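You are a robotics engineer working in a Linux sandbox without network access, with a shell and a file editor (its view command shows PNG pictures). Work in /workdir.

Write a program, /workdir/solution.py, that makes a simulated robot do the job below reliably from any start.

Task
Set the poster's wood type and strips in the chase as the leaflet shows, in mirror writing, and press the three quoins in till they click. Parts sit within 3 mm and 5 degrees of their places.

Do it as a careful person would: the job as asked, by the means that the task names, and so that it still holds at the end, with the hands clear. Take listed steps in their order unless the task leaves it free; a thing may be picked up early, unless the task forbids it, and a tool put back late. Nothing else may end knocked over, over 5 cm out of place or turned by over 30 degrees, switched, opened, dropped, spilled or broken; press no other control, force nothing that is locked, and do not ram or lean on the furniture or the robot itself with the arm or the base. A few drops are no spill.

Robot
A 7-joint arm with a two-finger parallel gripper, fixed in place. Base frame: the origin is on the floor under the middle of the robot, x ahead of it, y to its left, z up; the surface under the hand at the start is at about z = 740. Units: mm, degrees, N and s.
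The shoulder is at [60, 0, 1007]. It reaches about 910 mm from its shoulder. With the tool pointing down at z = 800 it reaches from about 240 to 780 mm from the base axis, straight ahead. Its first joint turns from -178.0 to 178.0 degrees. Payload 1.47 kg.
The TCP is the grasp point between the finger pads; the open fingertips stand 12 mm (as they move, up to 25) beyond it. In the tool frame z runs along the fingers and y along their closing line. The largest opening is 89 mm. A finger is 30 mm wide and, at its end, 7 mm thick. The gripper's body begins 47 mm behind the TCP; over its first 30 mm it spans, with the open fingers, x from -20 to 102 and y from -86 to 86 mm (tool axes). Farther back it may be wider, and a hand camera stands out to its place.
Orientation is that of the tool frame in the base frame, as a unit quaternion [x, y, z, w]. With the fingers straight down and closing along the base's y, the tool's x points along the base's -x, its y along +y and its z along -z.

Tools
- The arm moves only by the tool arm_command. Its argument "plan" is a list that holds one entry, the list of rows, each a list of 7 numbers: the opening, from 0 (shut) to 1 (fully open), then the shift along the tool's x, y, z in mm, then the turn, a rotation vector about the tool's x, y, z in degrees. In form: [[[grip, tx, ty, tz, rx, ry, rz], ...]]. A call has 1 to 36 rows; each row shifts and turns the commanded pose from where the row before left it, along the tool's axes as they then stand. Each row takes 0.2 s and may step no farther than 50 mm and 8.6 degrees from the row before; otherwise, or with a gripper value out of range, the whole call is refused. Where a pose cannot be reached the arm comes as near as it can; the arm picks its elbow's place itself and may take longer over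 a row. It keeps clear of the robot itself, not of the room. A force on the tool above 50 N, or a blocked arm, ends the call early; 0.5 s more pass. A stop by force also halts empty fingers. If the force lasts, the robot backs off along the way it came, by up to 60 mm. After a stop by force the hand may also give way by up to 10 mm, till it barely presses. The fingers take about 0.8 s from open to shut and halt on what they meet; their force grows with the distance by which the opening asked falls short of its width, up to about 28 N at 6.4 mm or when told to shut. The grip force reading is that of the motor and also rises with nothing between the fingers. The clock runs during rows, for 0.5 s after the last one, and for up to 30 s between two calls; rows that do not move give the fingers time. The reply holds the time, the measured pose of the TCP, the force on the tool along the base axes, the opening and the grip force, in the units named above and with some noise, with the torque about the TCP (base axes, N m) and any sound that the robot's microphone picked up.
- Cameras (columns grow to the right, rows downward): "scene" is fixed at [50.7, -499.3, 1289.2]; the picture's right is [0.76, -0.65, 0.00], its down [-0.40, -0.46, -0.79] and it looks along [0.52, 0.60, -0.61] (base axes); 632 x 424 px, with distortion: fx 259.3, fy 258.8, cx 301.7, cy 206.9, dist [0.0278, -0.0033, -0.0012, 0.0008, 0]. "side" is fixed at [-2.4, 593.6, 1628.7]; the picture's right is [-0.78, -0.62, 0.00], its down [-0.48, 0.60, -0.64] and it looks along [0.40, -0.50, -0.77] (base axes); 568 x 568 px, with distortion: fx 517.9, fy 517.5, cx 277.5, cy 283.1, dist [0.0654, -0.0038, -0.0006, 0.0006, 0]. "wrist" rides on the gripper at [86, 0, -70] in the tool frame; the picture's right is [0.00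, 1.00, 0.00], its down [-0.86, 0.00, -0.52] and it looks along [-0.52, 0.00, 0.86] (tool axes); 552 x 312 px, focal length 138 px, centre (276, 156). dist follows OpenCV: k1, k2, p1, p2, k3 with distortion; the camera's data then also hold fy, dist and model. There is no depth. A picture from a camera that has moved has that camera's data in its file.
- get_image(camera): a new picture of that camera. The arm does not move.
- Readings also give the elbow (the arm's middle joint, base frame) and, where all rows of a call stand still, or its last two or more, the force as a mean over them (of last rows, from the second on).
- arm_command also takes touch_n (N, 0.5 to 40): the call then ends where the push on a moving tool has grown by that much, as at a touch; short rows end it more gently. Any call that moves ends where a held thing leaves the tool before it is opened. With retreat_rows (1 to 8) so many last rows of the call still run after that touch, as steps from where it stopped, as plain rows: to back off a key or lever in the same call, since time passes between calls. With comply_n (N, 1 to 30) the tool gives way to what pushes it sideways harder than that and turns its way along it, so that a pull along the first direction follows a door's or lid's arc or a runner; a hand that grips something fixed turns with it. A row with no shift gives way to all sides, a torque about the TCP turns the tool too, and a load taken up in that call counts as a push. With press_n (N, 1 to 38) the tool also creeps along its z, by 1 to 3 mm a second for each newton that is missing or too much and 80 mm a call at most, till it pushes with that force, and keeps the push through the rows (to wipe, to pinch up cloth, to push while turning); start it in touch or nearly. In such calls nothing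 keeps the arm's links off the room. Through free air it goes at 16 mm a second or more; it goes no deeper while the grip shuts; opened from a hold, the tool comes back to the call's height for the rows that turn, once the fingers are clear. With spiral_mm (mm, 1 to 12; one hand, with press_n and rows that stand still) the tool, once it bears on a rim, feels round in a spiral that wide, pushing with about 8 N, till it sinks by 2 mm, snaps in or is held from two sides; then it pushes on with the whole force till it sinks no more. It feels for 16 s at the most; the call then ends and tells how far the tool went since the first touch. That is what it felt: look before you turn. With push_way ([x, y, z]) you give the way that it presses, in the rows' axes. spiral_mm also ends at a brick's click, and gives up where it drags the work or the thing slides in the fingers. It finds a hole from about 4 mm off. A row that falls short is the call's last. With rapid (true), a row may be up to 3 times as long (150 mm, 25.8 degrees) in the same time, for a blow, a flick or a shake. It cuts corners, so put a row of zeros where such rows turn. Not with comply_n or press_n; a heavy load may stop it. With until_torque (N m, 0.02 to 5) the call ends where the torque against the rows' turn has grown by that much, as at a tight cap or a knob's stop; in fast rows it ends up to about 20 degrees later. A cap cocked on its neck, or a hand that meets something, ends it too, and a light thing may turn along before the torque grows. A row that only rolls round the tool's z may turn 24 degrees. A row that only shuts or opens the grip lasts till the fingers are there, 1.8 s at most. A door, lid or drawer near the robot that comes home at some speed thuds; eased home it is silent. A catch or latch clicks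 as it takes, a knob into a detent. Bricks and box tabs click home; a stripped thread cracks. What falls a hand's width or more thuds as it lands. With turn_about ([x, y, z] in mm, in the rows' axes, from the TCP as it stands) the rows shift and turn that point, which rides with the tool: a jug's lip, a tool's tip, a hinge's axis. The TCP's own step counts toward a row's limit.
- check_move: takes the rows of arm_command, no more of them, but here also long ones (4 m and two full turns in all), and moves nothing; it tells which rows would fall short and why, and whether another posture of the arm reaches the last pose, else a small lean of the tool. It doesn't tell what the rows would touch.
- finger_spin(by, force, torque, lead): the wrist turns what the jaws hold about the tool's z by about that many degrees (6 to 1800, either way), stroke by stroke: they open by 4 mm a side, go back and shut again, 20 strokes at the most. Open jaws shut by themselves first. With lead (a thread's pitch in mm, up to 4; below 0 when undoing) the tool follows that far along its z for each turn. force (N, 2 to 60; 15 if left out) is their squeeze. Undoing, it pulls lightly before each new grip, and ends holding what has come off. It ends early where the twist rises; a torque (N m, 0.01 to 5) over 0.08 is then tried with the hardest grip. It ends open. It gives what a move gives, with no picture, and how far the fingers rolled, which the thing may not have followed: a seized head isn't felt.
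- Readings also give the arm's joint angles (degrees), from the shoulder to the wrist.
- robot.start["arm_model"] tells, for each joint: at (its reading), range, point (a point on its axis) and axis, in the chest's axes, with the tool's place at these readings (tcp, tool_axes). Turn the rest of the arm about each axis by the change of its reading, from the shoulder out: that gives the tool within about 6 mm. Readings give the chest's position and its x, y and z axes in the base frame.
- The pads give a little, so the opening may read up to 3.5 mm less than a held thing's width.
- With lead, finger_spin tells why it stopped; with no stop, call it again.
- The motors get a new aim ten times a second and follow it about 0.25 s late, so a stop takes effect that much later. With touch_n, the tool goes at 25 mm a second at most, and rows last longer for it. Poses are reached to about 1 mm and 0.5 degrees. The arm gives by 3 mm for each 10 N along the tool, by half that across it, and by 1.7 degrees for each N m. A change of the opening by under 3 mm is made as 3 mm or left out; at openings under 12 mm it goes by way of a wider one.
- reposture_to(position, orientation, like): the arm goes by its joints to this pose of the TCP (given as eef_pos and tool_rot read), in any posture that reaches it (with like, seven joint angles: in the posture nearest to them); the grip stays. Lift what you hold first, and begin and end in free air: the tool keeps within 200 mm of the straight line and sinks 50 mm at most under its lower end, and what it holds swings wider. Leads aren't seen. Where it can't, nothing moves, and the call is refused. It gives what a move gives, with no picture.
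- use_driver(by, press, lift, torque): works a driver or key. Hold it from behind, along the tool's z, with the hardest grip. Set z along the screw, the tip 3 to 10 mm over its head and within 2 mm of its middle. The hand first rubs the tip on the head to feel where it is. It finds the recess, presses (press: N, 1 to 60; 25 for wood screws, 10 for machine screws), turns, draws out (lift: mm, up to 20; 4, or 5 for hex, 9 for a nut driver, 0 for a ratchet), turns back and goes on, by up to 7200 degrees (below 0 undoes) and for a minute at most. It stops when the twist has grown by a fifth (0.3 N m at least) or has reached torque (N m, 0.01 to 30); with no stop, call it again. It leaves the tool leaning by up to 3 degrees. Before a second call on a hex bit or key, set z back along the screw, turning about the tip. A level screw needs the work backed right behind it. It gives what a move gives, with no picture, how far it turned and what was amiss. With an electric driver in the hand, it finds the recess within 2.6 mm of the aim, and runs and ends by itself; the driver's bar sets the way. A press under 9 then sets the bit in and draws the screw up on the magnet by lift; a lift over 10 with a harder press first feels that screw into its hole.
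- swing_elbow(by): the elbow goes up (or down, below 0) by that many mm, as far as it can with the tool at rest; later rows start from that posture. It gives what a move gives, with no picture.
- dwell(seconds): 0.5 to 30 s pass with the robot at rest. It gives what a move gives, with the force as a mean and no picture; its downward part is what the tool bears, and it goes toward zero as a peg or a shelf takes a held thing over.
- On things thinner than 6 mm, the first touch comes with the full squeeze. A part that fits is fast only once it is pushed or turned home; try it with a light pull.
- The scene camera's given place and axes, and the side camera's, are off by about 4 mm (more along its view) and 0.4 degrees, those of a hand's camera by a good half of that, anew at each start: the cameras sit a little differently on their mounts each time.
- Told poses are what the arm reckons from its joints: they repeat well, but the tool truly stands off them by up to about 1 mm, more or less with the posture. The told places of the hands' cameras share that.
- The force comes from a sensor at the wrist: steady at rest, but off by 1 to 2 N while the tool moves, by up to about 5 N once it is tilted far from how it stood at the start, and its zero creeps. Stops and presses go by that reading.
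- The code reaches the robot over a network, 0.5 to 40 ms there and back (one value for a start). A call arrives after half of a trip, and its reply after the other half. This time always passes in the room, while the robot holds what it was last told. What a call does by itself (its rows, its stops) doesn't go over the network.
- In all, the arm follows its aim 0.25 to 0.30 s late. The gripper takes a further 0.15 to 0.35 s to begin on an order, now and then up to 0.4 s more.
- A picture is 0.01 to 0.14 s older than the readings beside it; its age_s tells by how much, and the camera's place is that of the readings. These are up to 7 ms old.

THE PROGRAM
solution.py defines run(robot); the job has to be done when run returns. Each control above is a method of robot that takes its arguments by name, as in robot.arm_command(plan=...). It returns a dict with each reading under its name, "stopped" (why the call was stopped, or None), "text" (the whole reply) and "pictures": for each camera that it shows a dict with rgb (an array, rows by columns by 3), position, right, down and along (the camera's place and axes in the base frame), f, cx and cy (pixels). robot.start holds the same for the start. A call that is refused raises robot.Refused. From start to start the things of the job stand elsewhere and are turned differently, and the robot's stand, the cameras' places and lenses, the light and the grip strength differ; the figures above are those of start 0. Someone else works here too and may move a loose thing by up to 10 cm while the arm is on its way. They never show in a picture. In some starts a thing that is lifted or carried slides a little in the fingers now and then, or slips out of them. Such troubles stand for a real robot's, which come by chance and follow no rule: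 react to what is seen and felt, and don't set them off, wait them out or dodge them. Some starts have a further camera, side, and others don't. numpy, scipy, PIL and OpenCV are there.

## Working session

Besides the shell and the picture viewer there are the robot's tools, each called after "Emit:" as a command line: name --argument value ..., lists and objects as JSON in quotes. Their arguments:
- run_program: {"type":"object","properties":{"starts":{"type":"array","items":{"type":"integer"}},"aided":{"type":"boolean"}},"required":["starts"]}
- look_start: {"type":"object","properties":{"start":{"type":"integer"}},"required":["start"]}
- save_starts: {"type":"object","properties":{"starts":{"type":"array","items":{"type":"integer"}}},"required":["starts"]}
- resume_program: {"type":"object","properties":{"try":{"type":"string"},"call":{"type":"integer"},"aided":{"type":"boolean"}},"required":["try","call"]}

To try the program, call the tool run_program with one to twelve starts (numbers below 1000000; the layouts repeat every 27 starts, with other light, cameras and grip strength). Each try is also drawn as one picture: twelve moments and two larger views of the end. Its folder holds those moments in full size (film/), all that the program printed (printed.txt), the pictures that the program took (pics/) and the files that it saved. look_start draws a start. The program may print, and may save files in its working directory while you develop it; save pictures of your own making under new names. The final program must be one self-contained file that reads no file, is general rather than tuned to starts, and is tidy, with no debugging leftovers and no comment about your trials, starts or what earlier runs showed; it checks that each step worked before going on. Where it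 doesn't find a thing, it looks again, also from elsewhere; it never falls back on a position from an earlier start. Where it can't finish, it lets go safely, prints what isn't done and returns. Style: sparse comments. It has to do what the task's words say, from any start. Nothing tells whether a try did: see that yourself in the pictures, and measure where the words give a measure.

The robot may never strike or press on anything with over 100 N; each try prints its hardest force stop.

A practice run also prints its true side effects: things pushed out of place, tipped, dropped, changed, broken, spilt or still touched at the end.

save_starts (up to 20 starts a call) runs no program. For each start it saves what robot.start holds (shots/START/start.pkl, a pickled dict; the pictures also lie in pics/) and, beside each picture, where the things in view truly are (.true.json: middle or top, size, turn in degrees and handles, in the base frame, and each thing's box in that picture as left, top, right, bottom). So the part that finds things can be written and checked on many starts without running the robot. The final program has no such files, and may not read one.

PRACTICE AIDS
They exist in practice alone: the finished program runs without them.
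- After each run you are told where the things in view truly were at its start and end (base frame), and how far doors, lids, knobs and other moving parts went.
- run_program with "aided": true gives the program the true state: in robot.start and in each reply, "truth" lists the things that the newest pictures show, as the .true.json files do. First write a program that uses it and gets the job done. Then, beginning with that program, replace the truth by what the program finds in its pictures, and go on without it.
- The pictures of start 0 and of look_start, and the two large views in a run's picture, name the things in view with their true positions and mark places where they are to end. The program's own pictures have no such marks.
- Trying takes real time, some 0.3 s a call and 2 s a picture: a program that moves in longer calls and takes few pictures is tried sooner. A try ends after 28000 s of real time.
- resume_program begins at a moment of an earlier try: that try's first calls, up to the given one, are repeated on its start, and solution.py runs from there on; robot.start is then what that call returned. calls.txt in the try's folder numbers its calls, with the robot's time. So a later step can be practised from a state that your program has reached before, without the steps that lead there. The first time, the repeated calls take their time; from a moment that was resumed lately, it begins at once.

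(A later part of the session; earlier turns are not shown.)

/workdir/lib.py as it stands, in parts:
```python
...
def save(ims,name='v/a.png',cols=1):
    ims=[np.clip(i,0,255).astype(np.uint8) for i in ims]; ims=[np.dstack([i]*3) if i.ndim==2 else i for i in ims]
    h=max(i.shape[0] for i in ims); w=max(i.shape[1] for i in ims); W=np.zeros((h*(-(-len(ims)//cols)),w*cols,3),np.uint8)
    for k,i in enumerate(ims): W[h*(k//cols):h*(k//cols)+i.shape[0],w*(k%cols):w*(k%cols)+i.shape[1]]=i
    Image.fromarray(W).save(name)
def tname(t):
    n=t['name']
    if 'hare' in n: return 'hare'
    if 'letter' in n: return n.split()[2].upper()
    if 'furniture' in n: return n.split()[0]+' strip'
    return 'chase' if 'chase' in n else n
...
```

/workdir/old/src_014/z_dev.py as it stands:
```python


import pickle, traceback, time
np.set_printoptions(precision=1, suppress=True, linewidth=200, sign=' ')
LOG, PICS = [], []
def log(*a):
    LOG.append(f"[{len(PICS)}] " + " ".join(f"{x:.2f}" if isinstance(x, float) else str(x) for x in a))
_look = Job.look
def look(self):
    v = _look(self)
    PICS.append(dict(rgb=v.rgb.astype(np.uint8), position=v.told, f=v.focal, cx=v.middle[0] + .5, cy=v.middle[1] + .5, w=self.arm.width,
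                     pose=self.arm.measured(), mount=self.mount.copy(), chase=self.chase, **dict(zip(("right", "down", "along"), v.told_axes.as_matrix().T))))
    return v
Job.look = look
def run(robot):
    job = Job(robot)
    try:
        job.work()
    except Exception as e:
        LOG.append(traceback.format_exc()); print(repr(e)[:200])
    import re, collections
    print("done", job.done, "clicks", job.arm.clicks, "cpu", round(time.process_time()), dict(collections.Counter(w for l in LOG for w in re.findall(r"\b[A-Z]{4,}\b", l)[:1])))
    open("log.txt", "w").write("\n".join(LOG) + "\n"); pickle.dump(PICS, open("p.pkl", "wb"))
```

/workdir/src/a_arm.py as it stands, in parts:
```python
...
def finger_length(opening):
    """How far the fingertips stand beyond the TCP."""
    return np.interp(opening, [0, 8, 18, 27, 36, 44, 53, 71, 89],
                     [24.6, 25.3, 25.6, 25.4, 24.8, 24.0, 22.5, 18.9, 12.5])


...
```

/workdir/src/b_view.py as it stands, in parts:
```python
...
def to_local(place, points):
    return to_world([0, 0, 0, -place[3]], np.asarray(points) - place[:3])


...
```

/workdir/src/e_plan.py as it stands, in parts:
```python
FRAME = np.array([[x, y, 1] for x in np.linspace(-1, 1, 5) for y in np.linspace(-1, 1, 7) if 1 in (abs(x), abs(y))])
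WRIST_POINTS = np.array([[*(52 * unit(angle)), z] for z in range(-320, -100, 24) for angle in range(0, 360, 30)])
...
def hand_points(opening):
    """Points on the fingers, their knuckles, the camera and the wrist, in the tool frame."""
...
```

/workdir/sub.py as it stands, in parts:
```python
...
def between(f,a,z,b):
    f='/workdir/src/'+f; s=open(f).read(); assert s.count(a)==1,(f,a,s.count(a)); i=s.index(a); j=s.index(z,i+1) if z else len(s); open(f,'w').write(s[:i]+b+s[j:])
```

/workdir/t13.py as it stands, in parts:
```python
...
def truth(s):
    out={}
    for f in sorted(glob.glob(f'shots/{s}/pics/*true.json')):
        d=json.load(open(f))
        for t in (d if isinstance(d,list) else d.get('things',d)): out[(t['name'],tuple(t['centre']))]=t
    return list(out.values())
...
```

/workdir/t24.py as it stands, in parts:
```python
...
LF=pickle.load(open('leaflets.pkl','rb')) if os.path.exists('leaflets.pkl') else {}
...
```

```bash
cd /workdir && cat src/g_job.py src/z_dev.py
```

```text
class Job(Bench):
    """Sets the forme."""

    def grips(self, part, turns, lean=(0, 0), alone=False):
        """Grips that leave the part's neighbours alone, the most comfortable first."""
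        others = [] if alone else [other for other in self.obstacles(part) if other.gap_to(part.body(8)).min() < 60]
        for shift, spare in STANCES[part.bumps:]:
            for turn in sorted(turns, key=lambda t: abs(wrap(part.place[3] + t - azimuth(part.place)))):
                grip = Grip(part.kind, turn, shift * part.kind.size[0], lean, spare)
                if self.is_free(grip.pose(part.place), grip.opening) and grip.has_room(part.place, others):
                    yield grip

    def direct_grip(self, part, slot):
        """A grip with which the part can go straight to its slot, and the slot's half turn for it."""
        for grip in self.grips(part, (0, 180)):
            poses = {flip: grip.pose(compose(self.chase, slot.place + [0, 0, 0, flip]))
                     for flip in range(0, 360, part.kind.period)}
            flips = [flip for flip, pose in poses.items() if self.is_free(pose, grip.opening)]
            if flips:
                return grip, min(flips, key=lambda flip: abs(poses[flip][3] - azimuth(poses[flip])))
        return None, 0

    def any_grip(self, part, alone=False):
        turns = (0, 180) if part.kind.size[0] > 60 else (0, 90, 180, 270)
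        for lean in LEANS:
            if any(in_reach(Grip(part.kind, turn, shift * part.kind.size[0], lean).pose(part.place))
                   for turn in turns for shift in (-0.2, 0.2)):
                for grip in self.grips(part, turns, lean, alone):
                    return grip
        return None

    def resting_places(self, part, grip):
        """Flat, empty spots among the parts from which the part can go straight to its slot."""
        cell = 3.0
        slot = next(slot for slot in self.slots[self.done:] if slot.kind is part.kind)
        points = grid([*self.chase[:2], self.table + 4, 0], 480, 480, cell)
        rough = []
        for view in self.views:
            colours, valid = view.ortho(points)
            light = cv2.blur(np.log(colours + 20), (2, 2))
            rough.append(np.where(valid, cv2.morphologyEx(light, cv2.MORPH_GRADIENT, np.ones((3, 3))).max(2), 9))
        spots = points[::4, ::4].reshape(-1, 3)
        allowed = self.area.find_simplex(spots[:, :2]) >= 0
        allowed &= np.linalg.norm(spots[:, :2] - SHOULDER[:2], axis=1) < 690
        size, options = part.kind.size[:2] + 30, []
        for yaw in range(0, 180, 15):
            footprint = np.uint8(paint(turned([rectangle(*size)], yaw), size.max() * 0.7, size.max() * 0.7, cell) > 0.5)
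            scores = np.min([cv2.dilate(np.float32(r), footprint) for r in rough], 0)[::4, ::4].ravel()
            options += [(score, *spot, yaw + flip) for score, spot in zip(scores[allowed], spots[allowed])
                        for flip in (0, 180) if score < 0.4]
        others = self.obstacles(part)
        for score, *place in sorted(options):
            there = Part(part.kind, place)
            if (not self.in_chase(there.place) and self.is_free(grip.pose(there.place))
                    and all(other.gap_to(there.body()).min() > 20 for other in others)
                    and self.direct_grip(there, slot)[0]):
                log("  rest", there.place, round(score, 2))
                others.append(there)
                yield there.place

    def pick(self, part, grip):
        arm, pose = self.arm, grip.pose(part.place)
        arm.opening = grip.opening
        above = raised(pose, pose[2] + max(self.table + 32 - grip.lowest(pose), 12))
        self.travel(above)
        if arm.move(pose, step=4, touch_n=4) or arm.pose[2] < pose[2] + 2:
            arm.set_opening(0, 1)
            log("  grip", grip.turn, grip.shift, grip.lean, grip.spare, "w", arm.width, arm.measured() - pose)
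            if grip.holds(arm.width):
                grip.shift += (arm.measured() - pose)[:2] @ unit(pose[3])
                corners = attitude(pose).inv().apply(part.corners() - pose[:3])
                self.held = SimpleNamespace(part=part, grip=grip, corners=corners)
                self.move(raised(arm.pose, pose[2] + 36), step=12)
                return
            log("  MISSED")
            arm.set_opening(max(arm.width + 4, grip.opening))
        else:
            log("  TOUCHED", grip.turn, grip.shift, grip.lean, grip.spare, arm.pose - pose)
            part.bumps += 1
        arm.move(above)
        raise Lost(part)

    def let_go(self, spare):
        self.held = None
        self.arm.set_opening(self.arm.width + spare, 1)
        self.arm.move(raised(self.arm.pose, self.arm.pose[2] + 22), step=12)

    def empty_hand(self):
        """Set down on the spot whatever is still between the fingers, and lift the hand clear."""
        arm = self.arm
        if self.held and arm.width > 3:
            arm.move(raised(arm.pose, self.table + finger_length(arm.width) + 6), step=3, touch_n=3)
            self.let_go(8)
        self.held = None
        arm.move(raised(arm.pose, max(arm.pose[2], self.table + TRAVEL)), step=12)

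    def put_down(self, places):
        """Set the held part down at the first of the places where nothing is in the way."""
        part, grip = self.held.part, self.held.grip
        for place in places:
            pose = grip.pose(place)
            pose[5] /= 2
            self.travel(raised(pose, pose[2] + 28))
            if self.move(raised(pose, pose[2] + 6), step=4, touch_n=3):
                self.move(raised(pose, pose[2] - 8), step=1.2, touch_n=2.5)
            log("  down", self.arm.pose - pose)
            if self.arm.pose[2] < pose[2] + 5:
                break
        part.place, part.bumps = place.copy(), 0
        self.let_go(10)

    def relocate(self, part, grip):
        """Move a part to where it is easy to take; with no such spot, look at the table again."""
        places = self.resting_places(part, grip)
        first = next(places, None)
        if first is None:
            return self.survey()
        self.pick(part, grip)
        self.put_down(chain([first], islice(places, 2)))

    def hook_pose(self, part):
        """A pose with the fingertips on the floor behind a part's long side, or None."""
        heading = azimuth(part.place) + wrap(part.place[3] + 90 - azimuth(part.place), 180)
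        for pitch in (35, 45, 55):
            behind = part.kind.size[1] / 2 + (part.kind.top - 3) * np.tan(np.radians(pitch)) + 5
            pose = make_pose(part.place[:3] + [*(behind * unit(heading)), 3], heading, pitch)
            pose[:3] -= attitude(pose).apply([-15, 0, finger_length(40)])
            if self.is_free(pose, 40):
                return pose
        return None

    def draw_nearer(self, part):
        """Pull in a strip that lies crosswise and too far out to be gripped."""
        arm, pose = self.arm, self.hook_pose(part)
        way, begin = np.r_[-unit(pose[3]), 0, 0, 0, 0], part.place.copy()
        for pull in range(20, 121, 10):
            part.place = begin + pull * way[:4]
            if self.any_grip(part, alone=True):
                break
        arm.opening = 40
        self.travel(raised(pose, pose[2] + 30))
        if arm.move(pose, step=3, touch_n=3) or arm.pose[2] < pose[2] + 5:
            arm.move(raised(arm.pose, max(arm.pose[2], pose[2]) + 1) + (pull + 20) * way, step=4, touch_n=4)
        log("  DRAWN", pull, arm.pose - pose)
        part.place = begin + max((arm.pose - pose) @ way - 5, 0) * way[:4]
        arm.move(arm.pose - 4 * way, raised(arm.pose - 4 * way, pose[2] + 30), step=10)

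    def make_way(self, part):
        """Deal with a part that cannot go straight to its slot."""
        grip = self.any_grip(part)
        if grip:
            return self.relocate(part, grip)
        part.bumps = 0
        if not self.any_grip(part, alone=True) and self.hook_pose(part) is not None:
            return self.draw_nearer(part)
        gaps = {other: other.gap_to(part.body()).min() for other in self.loose if other is not part}
        for other in sorted(gaps, key=gaps.get):
            if gaps[other] < 26 and self.any_grip(other):
                log("  NEIGHBOUR", other.kind.name, gaps[other])
                self.inspect(other, self.any_grip(other).pose(other.place))
                grip = self.any_grip(other)
                if grip:
                    return self.relocate(other, grip)
        raise Lost(part)

    def feel_towards(self, direction, distance, force):
        """Creep on till something resists, then ease off till the part bears no side load."""
        arm, way = self.arm, np.r_[unit(self.chase[3] + direction), 0, 0, 0, 0]
        f0, p0 = arm.force, arm.measured()  # dev
        if self.move(arm.pose + distance * way, step=0.5, touch_n=force):
            log("  NOFEEL")
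            return
        touch = arm.measured()
        f1 = arm.force  # dev
        for _ in range(4):
            self.move(arm.pose - 0.6 * way)
            if (touch - arm.measured()) @ way > 0.4:
                break
        log("  feel", np.array([(touch - p0) @ way - distance + 10, (f1 - f0) @ way[:3], (arm.force - f0) @ way[:3], (touch - arm.measured()) @ way]), _ + 1)

    def slide_home(self, slot, pose_at):
        """Lower the part clear of its neighbours, then slide it against them with the fingers above their tops."""
        arm, high = self.arm, CHASE_DEPTH + slot.beside + 1.2 + self.held.grip.depth - slot.kind.size[2]
        low = min(high, 9)
        for short, aside in ((6, 12 if high > low else 6), (15, 12)):
            self.move(pose_at(short, aside, 26), step=5)
            if self.move(pose_at(short, aside, low), step=3, touch_n=3):
                break
            log("  BUMP", arm.pose[2] - pose_at(short, aside, low)[2])
            self.move(raised(arm.pose, pose_at(0, 0, 28)[2]), step=5)
        else:
            return False
        self.feel_towards(slot.along, short + 10, 2.0)
        if aside > 6:
            lifted = arm.pose + [0, 0, high - low, 0, 0, 0]
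            self.move(lifted, lifted + [*(6 * unit(self.chase[3] + slot.across)), 0, 0, 0, 0], step=3)
        self.feel_towards(slot.across, 6 + 10, 3.0 if high > low else 2.0)
        return True

    def seat_quoin(self, slot, pose_at):
        """Lower a quoin between wall and forme, and between its lugs."""
        arm, goal, clicks = self.arm, pose_at(0, 0, 0), self.arm.clicks
        sideways, lengthways = [0, 1.3, -1.3, 2.5, -2.5], [0, 1.7, -1.7, 3.4, -3.4, 5.1, -5.1]
        while sideways and lengthways:
            self.move(pose_at(lengthways[0], sideways[0], 20), step=5)
            self.move(pose_at(lengthways[0], sideways[0], -1), step=1.5, touch_n=5)
            height = arm.pose[2] - goal[2]
            log("  quoin", lengthways[0], sideways[0], height, arm.force)
            if height < 3.2:
                slot.clicked = arm.clicks > clicks
                return True
            log("  RETRY")
            (sideways if height > 9 else lengthways).pop(0)
            self.move(raised(arm.pose, goal[2] + 20), step=5)
        return False

    def insert(self, part, grip, slot, flip):
        """Carry a part to its slot. False if it had to be put down elsewhere."""
        def pose_at(short, aside, height):
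            offset = -short * unit(slot.along) - aside * unit(slot.across)
            return grip.pose(compose(self.chase, slot.place + [*offset, height, flip]))

        self.pick(part, grip)
        clearance = 0 if slot.is_quoin else 6
        self.look_at_chase(lambda: pose_at(clearance, clearance, 30))
        log_hand(self)
        if (self.seat_quoin if slot.is_quoin else self.slide_home)(slot, pose_at):
            part.place = compose(self.chase, slot.place + [0, 0, 0, flip])
            self.let_go(7)
            return True
        self.put_down(chain(islice(self.resting_places(part, grip), 2), [part.place]))
        return False

    def offset_of(self, view, slot, guess):
        """How far a part lies from its slot (right, towards the head, turn); None if it is not there."""
        place = compose(self.chase, slot.place + [*guess[:2], 0, guess[2]])
        if slot.kind.is_type:
            near = scan(view, slot.kind, place[:2], 16, place[2])
            if not near:
                return None
            place = max(near, key=lambda part: part.score).place
        place, _, share = fit([view], slot.outlines, place, (9, 5, 3, 2) if slot.is_strip else (3, 2, 2))
        offset = slot.offset(self.chase, place)
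        log("  set", slot.kind.name, offset, round(share, 2))
        return offset if share > 0.45 and abs(offset[2]) < 25 else None

    def check_slot(self, slot, guess):
        """The offset of the part in a slot, from a second view if the first does not show it."""
        for heights, shift in (((80, 95), 0), ((110, 125), 25)):
            spot = slot.place[:2] - shift * unit(slot.across)
            view = self.look_at_chase(lambda: self.handiest(
                [self.over_chase(*spot, height, slot.place[3] + turn) for height in heights for turn in (0, 180)]))
            offset = self.offset_of(view, slot, guess)
            if offset is not None:
                return offset
            log("  UNSEEN")
        return None

    def nudge(self, slot, offset, direction):
        """Push a part towards the head or the left with the shut fingertips."""
        arm, way = self.arm, unit(direction)
        part = Part(slot.kind, slot.place + [*offset[:2], 0, offset[2]])
        rear = ((part.corners() - part.place[:3])[:, :2] @ -way).max()
        room = np.array([-LEFT, HEAD]) - 9 - 8 * np.abs(way[::-1])
        spot = np.clip(part.place[:2] - (rear + 10.5) * way, -room, room)
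        height = slot.kind.size[2] - CHASE_DEPTH - 6 + finger_length(0)
        pose = self.handiest([self.over_chase(*spot, height, direction + turn) for turn in (90, -90)])
        arm.opening = 0
        self.travel(raised(pose, pose[2] + 18))
        log("  NUDGE", direction)
        if arm.move(pose, step=3, touch_n=3):
            self.feel_towards(direction, 3 - offset[:2] @ way + 10, 3.0)
        arm.move(raised(arm.pose, pose[2] + 20), step=8)

    def settle(self, part, slot):
        """Check a part in its slot, and push it up to its neighbours if it stands off."""
        offset = slot.offset(self.chase, part.place)
        for nudges_left in (3, 2, 1, 0):
            offset = self.check_slot(slot, offset)
            if offset is None:
                return False
            part.place = compose(self.chase, slot.place + [*offset[:2], 0, offset[2]])
            if slot.is_quoin:
                return np.abs(offset).max() < 4
            # The parts that follow close small gaps, except along the side strips.
            gaps = {90: -offset[1], 180: offset[0]}
            gaps[slot.across] += abs(np.radians(offset[2])) * slot.kind.size[0] / 2 - 3.2
            gaps[slot.along] -= 2.3 if slot.along == 90 else 4.0
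            direction = max(gaps, key=gaps.get)
            if gaps[direction] < (0 if nudges_left else 2):
                return True
            if nudges_left:
                self.nudge(slot, offset, direction)
                offset *= [1, 0.2, 0.3] if direction == 90 else [0.2, 1, 0.3]
        return False

    def choose(self, slot):
        """The loose part to take for a slot: one that lies in the chase, else the easiest."""
        for thorough in (False, True, False, None):
            choices = [part for part in self.loose if part.kind is slot.kind]
            if choices:
                return min(choices, key=lambda part: (
                    not self.in_chase(part.place), self.direct_grip(part, slot)[0] is None, -part.score))
            if thorough is not None:
                self.survey(thorough)
        raise Trouble(f"the {slot.kind.name} was not found")

    def bring(self, part, slot):
        """One step towards having the part in its slot; True once it is there."""
        grip = self.direct_grip(part, slot)[0] or self.any_grip(part, alone=True)
        pose = self.hook_pose(part) if grip is None else grip.pose(part.place)
        log(slot.kind.name, part.place)
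        if pose is None:
            raise Lost(part)
        self.inspect(part, pose)
        grip, flip = self.direct_grip(part, slot)
        if grip:
            return self.insert(part, grip, slot, flip) and self.settle(part, slot)
        on_floor = part.place[2] < self.chase[2] - CHASE_DEPTH + 1
        if on_floor and np.abs(slot.offset(self.chase, part.place)).max() < 25 and self.settle(part, slot):
            return True
        self.make_way(part)
        return False

    def fill(self, slot):
        losses = 0
        for _ in range(12):
            part = self.choose(slot)
            try:
                if self.bring(part, slot):
                    self.loose = [other for other in self.loose if other is not part]
                    return
            except Lost as lost:
                log("  LOST", lost.part.kind.name)
                self.empty_hand()
                self.search(lost.part)
                losses += 1
                if losses % 4 == 0:
                    self.survey(thorough=True)
        raise Trouble(f"the {slot.kind.name} could not be set")

    def press(self, slot):
        """Push on a quoin with the shut fingertips till it clicks, giving way to side loads."""
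        arm, clicks = self.arm, self.arm.clicks
        top = compose(self.chase, slot.place + [0, 0, slot.kind.top + finger_length(0), 0])
        pose = self.handiest([make_pose(top[:3], top[3] + turn) for turn in (0, 180)])
        arm.opening = 0
        self.travel(raised(pose, pose[2] + 10))
        unloaded = arm.force
        arm.move(raised(pose, pose[2] - 3), step=1.5, touch_n=3)
        touch = arm.pose[2] - pose[2]  # dev
        while arm.clicks == clicks and arm.force[2] - unloaded[2] < 40 and arm.pose[2] > pose[2] - 22:
            arm.move(arm.pose + [*(0.25 * (arm.force - unloaded)[:2]), -1.5, 0, 0, 0], step=1)
        log("  press", touch, arm.clicks > clicks, arm.force - unloaded, arm.pose - pose)
        arm.move(raised(pose, pose[2] + 4), raised(pose, pose[2] + 15), step=6)
        slot.clicked = arm.clicks > clicks

    def lock_up(self):
        for slot in [slot for slot in self.slots if slot.is_quoin] * 3:
            if not slot.clicked:
                self.check_slot(slot, np.zeros(3))
                self.press(slot)

    def faults(self):
        """What a last look shows to be amiss with the type and the quoins."""
        view = self.confirm_chase(self.chase)
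        if view is None:
            return ["the chase could not be checked"]
        offsets = {slot: self.offset_of(view, slot, np.zeros(3)) for slot in self.slots if slot.kind.is_type}
        return [f"the {slot.kind.name} is not seen in its place" for slot, offset in offsets.items()
                if offset is None or np.abs(offset - [1.3, -0.7, 0]).max() > 5]

    def work(self):
        self.calibrate()
        self.survey()
        if len(self.loose) < len(self.slots):
            self.survey(thorough=True)
        frame = to_world(self.chase, np.c_[rectangle(*CHASE_SIZE), np.zeros(4)])
        self.area = Delaunay([part.place[:2] for part in self.loose] + list(frame[:, :2]))
        for slot in self.slots:
            self.fill(slot)
            self.done += 1
        self.lock_up()
        return self.faults()

    def undone(self):
        left = [f"not set: {slot.kind.name}" for slot in self.slots[self.done:]]
        return left + [f"not clicked in: {slot.kind.name}" for slot in self.slots if slot.is_quoin and not slot.clicked]


def run(robot):
    job = Job(robot)
    try:
        faults = job.work()
    except Exception as trouble:
        log("FAIL", traceback.format_exc())
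        faults = [f"stopped: {trouble}"]
        job.empty_hand()
    print("; ".join(faults + job.undone()) or "The forme is set and the three quoins have clicked.")


import pickle, traceback, time, re, collections
np.set_printoptions(precision=1, suppress=True, linewidth=200, sign=' ')
LOG, PICS, JOBS, CALLS, TRUTH = [], [], [], [0], [None]
def log(*a):
    LOG.append(f"[{len(PICS)}|{CALLS[0]}] " + " ".join(f"{x:.2f}" if isinstance(x, float) else str(x) for x in a))
def log_reading(arm):
    r = arm.reading
    if r.get("heard"): log("  heard" if r["heard"] == "snap" else "  NOISE", r["heard"])
    if r["stopped"] and "as much as was asked" not in r["stopped"]: log("  STOP", r["stopped"], r["gripper_width"])
def log_survey(self):
    missing = [k.name for k in self.wanted()]
    for p in self.loose: missing.remove(p.kind.name)
    log("survey" if self.area is None and len(self.views) < 8 else "SURVEY", len(self.views), "missing", missing, *(f"{p.kind.name}:{p.score:.2f}" for p in self.loose if p.score < 0.8))
def log_hand(self):
    grip, pose, view = self.held.grip, self.arm.measured(), self.last_view
    top = tool_points(pose, [-grip.shift, 0, finger_length(grip.width) - grip.depth])
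    expected = np.array([*top[:2], top[2] - grip.kind.size[2], pose[3] - grip.turn])
    place, _, share = fit([view], grip.kind.outlines, expected, (4, 3, 2))
    PICS[-1].update(held=grip.kind.name, expected=expected)
    log("  hand", to_local([*expected[:3], pose[3]], place[:3])[:2], round(place[3] - expected[3], 1), round(share, 2), self.arm.width)
_look, _init = Bench.look_from, Bench.__init__
def look_from(self, pose):
    v = self.last_view = _look(self, pose)
    PICS.append(dict(rgb=v.rgb.astype(np.uint8), position=v.told, f=v.focal, cx=v.middle[0] + .5, cy=v.middle[1] + .5, w=self.arm.width, truth=TRUTH[0],
                     pose=self.arm.measured(), mount=self.mount.copy(), chase=self.chase, **dict(zip(("right", "down", "along"), v.told_axes.as_matrix().T))))
    return v
Bench.look_from = look_from
def init(self, robot):
    _init(self, robot); JOBS.append(self)
Bench.__init__ = init
class Spy:
    def __init__(self, robot): self.r, self.start, self.Refused = robot, robot.start, robot.Refused
    def __getattr__(self, name):
        def call(**kw):
            out = getattr(self.r, name)(**kw); CALLS[0] += 1
            if name == "get_image": TRUTH[0] = out.get("truth")
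            return out
        return call
def judge(job):
    T = TRUTH[0]
    if not T: return
    ch = [t for t in T if "chase" in t["name"]][0]; c = np.array([*ch["centre"][:2], 761, ch["yaw"]], float); c[3] += wrap(job.chase[3] - c[3]); rows = []
    for s in job.slots[:job.done]:
        key = {"hare": "hare cut", "long strip": "long furn", "dark strip": "dark furn"}.get(s.kind.name, f"letter {s.kind.name.lower()} ")
        c2 = [(np.r_[to_local(c, t["centre"])[:2] - s.place[:2], wrap(t["yaw"] - c[3] - s.place[3], s.kind.period), t["tilt"], t["foot_top_z"][0] - 745]) for t in T if key in t["name"]]
        if c2: rows.append(min(c2, key=lambda o: np.hypot(*o[:2]))); log("truth", s.kind.name, rows[-1])
    if rows: print(len(rows), "u v yaw tilt z min", np.min(rows, 0), "max", np.max(rows, 0))
_run = run
def run(robot):
    try:
        _run(Spy(robot))
        judge(JOBS[0])
    except Exception as e:
        LOG.append(traceback.format_exc()); print("CRASH", repr(e)[:200])
    job = JOBS[0]
    print("done", job.done, "clicks", job.arm.clicks, "cpu", round(time.process_time()), dict(collections.Counter(w for l in LOG for w in re.findall(r"\b[A-Z]{4,}\b", l)[:1])))
    open("log.txt", "w").write("\n".join(LOG) + "\n"); pickle.dump(PICS, open("p.pkl", "wb"))
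```

```bash
cd /workdir && cat t16.py t25.py lib.py sub.py ev.sh sh_.py t13.py; ls runs shots | head -80; nproc
```

```text
from t24 import *
class R: start=pickle.load(open('shots/0/start.pkl','rb'))
LF[2]=np.array([718,116.3,740,-.3]); LF[1]=np.array([713.9,123.4,740,-.1])
for s in range(27):
    T=truth(s); ch=[t for t in T if 'chase' in t['name']][0]
    j=Job(R); j.chase=np.array([*ch['centre'][:2],761,ch['yaw']],float)
    j.loose=[Part(KINDS[tname(t)],[*t['centre'][:2],t['foot_top_z'][0],t['yaw']]) for t in T if tname(t)!='chase']
    out=[]; t0=time.time()
    for p in j.loose:
        j.leaflet=LF[s]; loc=to_local(LF[s],p.place[:3])
        if abs(loc[1])-208<110 and loc[0]>-90 or j.any_grip(p) is None:
            r=[]
            for d in (0,12):
                j.leaflet=compose(LF[s],np.array([-d/2,d*np.sign(loc[1]),0,0])); g=j.any_grip(p); r.append(f"{g.turn} {g.shift:.0f} {g.lean}" if g else 'NONE')
            if r!=['0 0 (0, 0)']*2 and r!=['180 0 (0, 0)']*2: out.append(f"{p.kind.name} r{np.linalg.norm(p.place[:2]-SHOULDER[:2]):.0f} L{loc[0]:.0f},{abs(loc[1])-208:.0f} "+' / '.join(r))
    j.leaflet=compose(LF[s],np.array([-5.,0,0,0])); bad=[]
    for k,sl in enumerate(j.slots):
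        ok=[t for t in (0,180) if j.is_free(Grip(sl.kind,t).pose(compose(j.chase,sl.place)),sl.kind.size[1]+10)]
        if len(ok)<(1 if sl.kind.period==180 else 2): bad.append(f"{sl.kind.name}{ok}")
    print(s,' | '.join(out),'SLOTS' if bad else '',*bad)
from lib import *
c=[]
for s in range(27):
    st=pickle.load(open(f'shots/{s}/start.pkl','rb')); R=Rotation.from_quat(st['tool_rot']); t=np.array(st['eef_pos'])
    for cam,p in st['pictures'].items():
        if cam=='wrist': continue
        d=t+R.apply([0,0,-70])-p['position']; z=d@p['along']; u=R.inv().apply(d/np.linalg.norm(d))
        px=p['f']*np.array([d@p['right'],d@p['down']])/z+[p['cx'],p['cy']]
        if z>0 and 30<px[0]<p['rgb'].shape[1]-30 and 40<px[1]<p['rgb'].shape[0]-40: c.append((p['f']/z,abs(u[0]),abs(u[1]),s,cam,px))
ims=[]
for key in (1,2):
  for sc,ux,uy,s,cam,px in sorted(c,key=lambda x:-x[0]*x[key]**3)[:2]:
    print(s,cam,round(1/sc,2),round(ux,2),round(uy,2))
    st=pickle.load(open(f'shots/{s}/start.pkl','rb')); p=st['pictures'][cam]; R=Rotation.from_quat(st['tool_rot']); t=np.array(st['eef_pos'])
    K=np.array([[p['f'],0,p['cx']],[0,p.get('fy',p['f']),p['cy']],[0,0,1]]); A=np.array([p['right'],p['down'],p['along']])
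    pr=lambda P: cv2.projectPoints(((t+R.apply(P))-p['position'])@A.T,np.zeros(3),np.zeros(3),K,np.array(p['dist'],float))[0][:,0]
    o=pr(np.array([[20,0,-90.]]))[0]; k=2.2/sc; M=np.array([[k,0,280-k*(o[0]-.5)],[0,k,380-k*(o[1]-.5)]])
    im=cv2.warpAffine(p['rgb'],M,(560,760),flags=cv2.INTER_CUBIC)
    for q in pr(hand_points(88.8)): cv2.circle(im,(int(280+k*(q[0]-o[0])),int(380+k*(q[1]-o[1]))),1,(255,0,255),-1)
    ims.append(im)
save(ims,cols=4)
import pickle,glob,sys,time
from PIL import Image
for _f in sorted(glob.glob('/workdir/src/[a-h]_*.py')): exec(compile(open(_f).read(),_f,'exec'))
np.set_printoptions(precision=2,suppress=True,linewidth=200)
def save(ims,name='v/a.png',cols=1):
    ims=[np.clip(i,0,255).astype(np.uint8) for i in ims]; ims=[np.dstack([i]*3) if i.ndim==2 else i for i in ims]
    h=max(i.shape[0] for i in ims); w=max(i.shape[1] for i in ims); W=np.zeros((h*(-(-len(ims)//cols)),w*cols,3),np.uint8)
    for k,i in enumerate(ims): W[h*(k//cols):h*(k//cols)+i.shape[0],w*(k%cols):w*(k%cols)+i.shape[1]]=i
    Image.fromarray(W).save(name)
def tname(t):
    n=t['name']
    if 'hare' in n: return 'hare'
    if 'letter' in n: return n.split()[2].upper()
    if 'furniture' in n: return n.split()[0]+' strip'
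    return 'chase' if 'chase' in n else n
def mkview(p,mount=None): return View(p,np.array(p['position']),p['w'],p['mount'] if mount is None else np.array(mount,float))
def draw(v,polys,k=3,col=(0,255,255),im=None):
    im=cv2.resize(v.rgb,None,fx=k,fy=k,interpolation=cv2.INTER_CUBIC) if im is None else im
    for p in polys: cv2.polylines(im,[np.int32(((v.project(p)+.5)*k-.5)*16)],True,col,1,cv2.LINE_AA,4)
    return im
def box3(place,l,w,z,x=0,y=0): return to_world(place,np.c_[rectangle(l,w,x,y),np.full(4,z)])
def sub(f,a,b):
    f='/workdir/src/'+f; s=open(f).read(); assert s.count(a)==1,(f,a,s.count(a)); open(f,'w').write(s.replace(a,b))
def between(f,a,z,b):
    f='/workdir/src/'+f; s=open(f).read(); assert s.count(a)==1,(f,a,s.count(a)); i=s.index(a); j=s.index(z,i+1) if z else len(s); open(f,'w').write(s[:i]+b+s[j:])
# usage: ev.sh run pattern before after
grep -E -B${3:-0} -A${4:-0} "$2" runs/$1/log.txt | cut -c1-190 | sed 's/  */ /g'
from lib import *
ims=[]; C={}
for a in sys.argv[2:]:
    r,idx=a.split(':'); P=C.setdefault(r,pickle.load(open(f'runs/{r}/p.pkl','rb')))
    ims+=[P[int(i)]['rgb'][:250]*1.15 for i in idx.split(',')]
save(ims,cols=int(sys.argv[1]))
from lib import *
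import json
def truth(s):
    out={}
    for f in sorted(glob.glob(f'shots/{s}/pics/*true.json')):
        d=json.load(open(f))
        for t in (d if isinstance(d,list) else d.get('things',d)): out[(t['name'],tuple(t['centre']))]=t
    return list(out.values())
if __name__=='__main__':
  im=np.full((900,1700,3),255,np.uint8)
  for s in range(27):
    T=truth(s); ch=[t for t in T if 'chase' in t['name']][0]; a=azimuth(ch['centre'])
    print(s,len(T),np.round(ch['centre'][:2]),round(a),ch['yaw'],end=' | ')
    for t in T:
        p=to_local([60,0,0,a],t['centre']); q=(int(850-p[1]),int(890-p[0]))
        n=tname(t); cv2.circle(im,q,4,(255,0,0) if 'strip' in n else (0,0,0) if n=='chase' else (0,0,255),-1)
  for r in range(200,901,100): cv2.circle(im,(850,890),r,(180,180,180))
  for a in range(-80,81,20): cv2.line(im,(850,890),(int(850-900*np.sin(np.radians(a))),int(890-900*np.cos(np.radians(a)))),(180,180,180))
  save([im])
runs:
002_start1
004_start0
005_start0
006_start0
007_start0
008_start112
008_start114
008_start131
009_start109
009_start110
009_start113
009_start121
009_start122
009_start124
009_start126
009_start128
009_start130
009_start134
010_start0
011_start0
012_start0
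013_start0
014_start1
014_start2
014_start3
014_start4
014_start5
014_start6
015_start2
015_start3
015_start4
016_start2

shots:
0
1
10
11
12
13
14
15
16
17
18
19
2
20
21
22
23
24
25
26
27
28
3
4
5
54
6
7
8
9
2
```

```bash
cd /workdir && cat > /tmp/e.py <<'EOF'
from sub import *
between('e_plan.py','def hand_points','def in_reach','''def hand_points(opening):
    """Points on the fingers, their knuckles, the gripper's body, the camera and the wrist, in the tool frame."""
    half, knuckle = opening / 2, 76 + opening / 9
    sections = [(0, 15, half + 8, finger_length(opening)), (0, 18, half + 18, 0), (0, 20, half + 32, -24),
                (0, 20, knuckle, -47), (0, 20, knuckle, -72), (0, 38, 58, -80), (-10, 52, 55, -103), (-10, 52, 55, -145),
                (86, 18, 18, -50), (86, 18, 18, -70), (80, 24, 18, -92), (60, 20, 12, -115)]
    return np.vstack([WRIST_POINTS] + [FRAME * size + [x, 0, 0] for x, *size in sections])


''')
EOF
python /tmp/e.py && python t25.py && time python t16.py
```

```text
13 side 1.78 0.89 0.34
16 scene 1.79 0.79 0.46
9 side 1.25 0.26 0.92
9 scene 1.36 0.3 0.91
0  SLOTS hare[180]
1 O r836 L72,83 90 0 (40, 0) / 90 0 (40, 0) 
2 O r797 L42,56 180 -6 (45, -4) / NONE 
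3 O r701 L11,68 90 0 (0, 0) / 90 0 (0, 0) | O r765 L91,52 180 -6 (35, 4) / 180 0 (45, 4) 
4 long strip r828 L101,177 NONE / NONE 
5  SLOTS hare[180] E[180] P[180] D[180] U[180] T[180]
6 O r858 L44,61 NONE / NONE | long strip r825 L103,118 NONE / NONE 
7  SLOTS D[180] U[180] T[180]
8 O r754 L47,34 NONE / NONE 
9 O r600 L-78,46 270 0 (0, 0) / 270 0 (0, 0) 
10  SLOTS hare[180] E[180] P[180] D[180] U[180] T[180]
11 O r760 L-19,109 270 0 (10, 0) / 270 0 (10, 0) 
12  SLOTS hare[180] E[180] P[180] D[180] U[180] T[180]
13  SLOTS hare[180] E[180] P[180]
14 O r806 L9,73 180 0 (25, 0) / 180 0 (25, 0) 
15 O r731 L-90,63 0 -6 (-5, 0) / 0 -6 (-5, 0) | O r700 L-89,-1 270 0 (0, 0) / 270 0 (0, 0) SLOTS hare[180] E[180] D[180] U[180] T[180]
16  SLOTS hare[180] D[180] U[180] T[180]
17 O r768 L54,62 270 0 (30, 0) / 270 0 (35, 0) 
18 O r748 L9,77 0 -6 (10, 0) / 0 -6 (15, 0) SLOTS hare[180] E[180] P[180]
19  SLOTS hare[180] E[180] P[180] D[180] U[180] T[180]
20 O r794 L-67,108 90 -6 (20, 0) / 90 -6 (20, 0) SLOTS hare[180] E[180] P[180]
21  
22 O r738 L-11,59 90 6 (-10, 0) / 90 6 (-10, 0) 
23  
24 O r720 L-84,-5 180 -6 (0, 0) / 180 -6 (0, 0) 
25  
26 O r764 L-81,3 180 6 (-10, 0) / 180 6 (-10, 0) | long strip r726 L-55,69 180 32 (-5, 0) / 180 32 (-5, 0) SLOTS P[0] D[0] U[0] T[0]
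real	0m13.512s
user	0m13.614s
sys	0m0.038s
```

View /workdir/v/a.png

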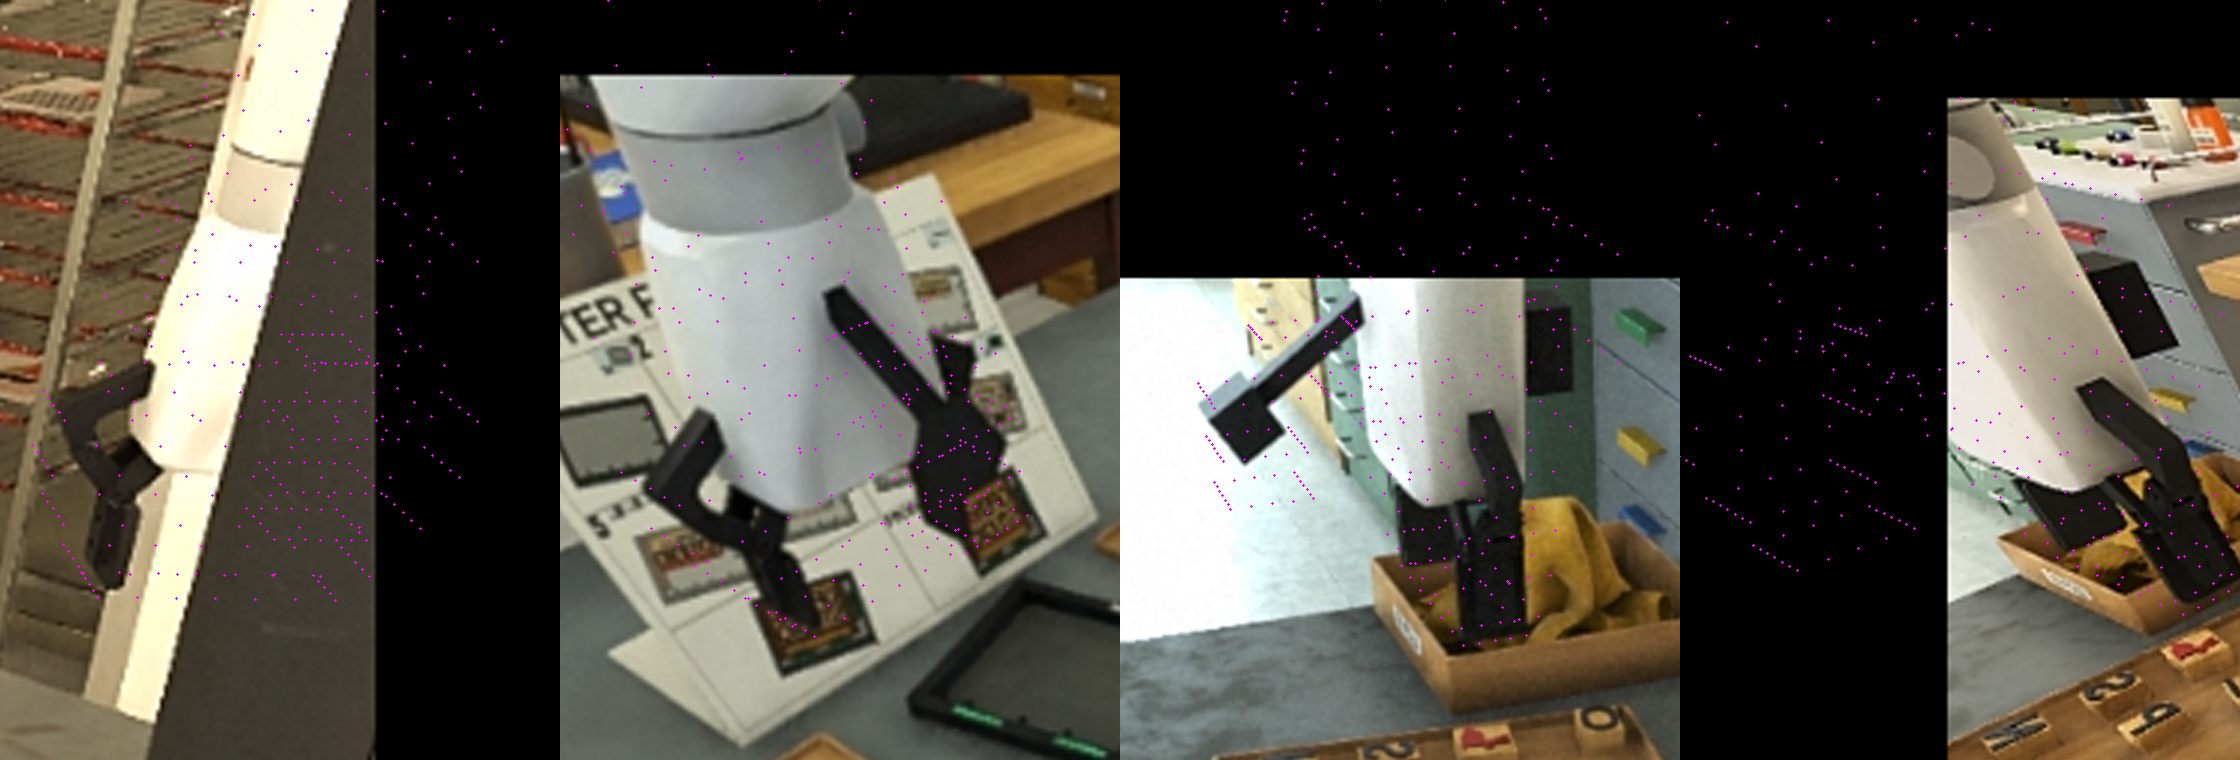

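```bash
cd /workdir && cat t24.py | head -30; cat > t26.py <<'EOF'
from t24 import *
ims=[]
for s in (8,6,2,3):
    T=truth(s); O=[t for t in T if tname(t)=='O']; print(s,[(t['centre'],t['yaw'],t['foot_top_z']) for t in O], LF[s])
    o=min(O,key=lambda t:abs(abs(to_local(LF[s],t['centre'])[1])-208)+abs(to_local(LF[s],t['centre'])[0]-40))
    st=pickle.load(open(f'shots/{s}/start.pkl','rb'))
    for cam,p in st['pictures'].items():
        if cam=='wrist': continue
        K=np.array([[p['f'],0,p['cx']],[0,p.get('fy',p['f']),p['cy']],[0,0,1]]); A=np.array([p['right'],p['down'],p['along']])
        pr=lambda P: cv2.projectPoints((np.array(P,float)-p['position'])@A.T,np.zeros(3),np.zeros(3),K,np.array(p['dist'],float))[0][:,0]
        c=pr([o['centre']])[0]; z=(np.array(o['centre'])-p['position'])@p['along']; k=1.2*z/p['f']
        M=np.array([[k,0,250-k*c[0]],[0,k,300-k*c[1]]]); im=cv2.warpAffine(p['rgb'],M,(500,450),flags=cv2.INTER_CUBIC)
        cv2.putText(im,f"{s} {cam}",(5,20),0,.7,(255,0,255),2); ims.append(im)
save(ims,cols=4)
EOF
python t26.py
```

```text
from t13 import *
import os
def log(*a): pass
LF=pickle.load(open('leaflets.pkl','rb')) if os.path.exists('leaflets.pkl') else {}
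if __name__=='__main__':
  for s in range(27):
    T=truth(s); ch=[t for t in T if 'chase' in t['name']][0]; c=np.array([*ch['centre'][:2],761,ch['yaw']])
    st=pickle.load(open(f'shots/{s}/start.pkl','rb')); res=[]
    for cam,p in st['pictures'].items():
        if cam!='wrist':
            K=np.array([[p['f'],0,p['cx']],[0,p.get('fy',p['f']),p['cy']],[0,0,1]]); p=dict(p); p['rgb']=cv2.undistort(p['rgb'],K,np.array(p['dist'],float))
        v=View(p,np.array(p['position']),88.8,np.zeros(6))
        if cam!='wrist': v.clear[:]=True
        res.append((*spot_leaflet(v,c),cam))
    b=max(res,key=lambda r:r[0]); LF[s]=b[1]; print(s,round(float(b[0]),2),b[1].round(0),b[2],end=' | ')
  pickle.dump(LF,open('leaflets.pkl','wb'))
8 [([582.0, 264.0, 756.0], 176.0, [744.0, 767.0]), ([719.0, 367.0, 752.0], 86.0, [740.0, 763.0])] [659.27 127.59 740.    -3.01]
6 [([822.0, 394.0, 752.0], 28.0, [740.0, 763.0]), ([655.0, 326.0, 756.0], -19.0, [744.0, 767.0])] [768.61 126.26 740.    -2.04]
2 [([761.0, 380.0, 752.0], -167.0, [740.0, 763.0]), ([620.0, 440.0, 756.0], -91.0, [744.0, 767.0])] [723.88 104.   740.    -0.36]
3 [([673.0, 341.0, 752.0], 32.0, [740.0, 763.0]), ([752.0, 325.0, 752.0], 134.0, [740.0, 763.0])] [659.98  65.17 740.    -0.32]
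```

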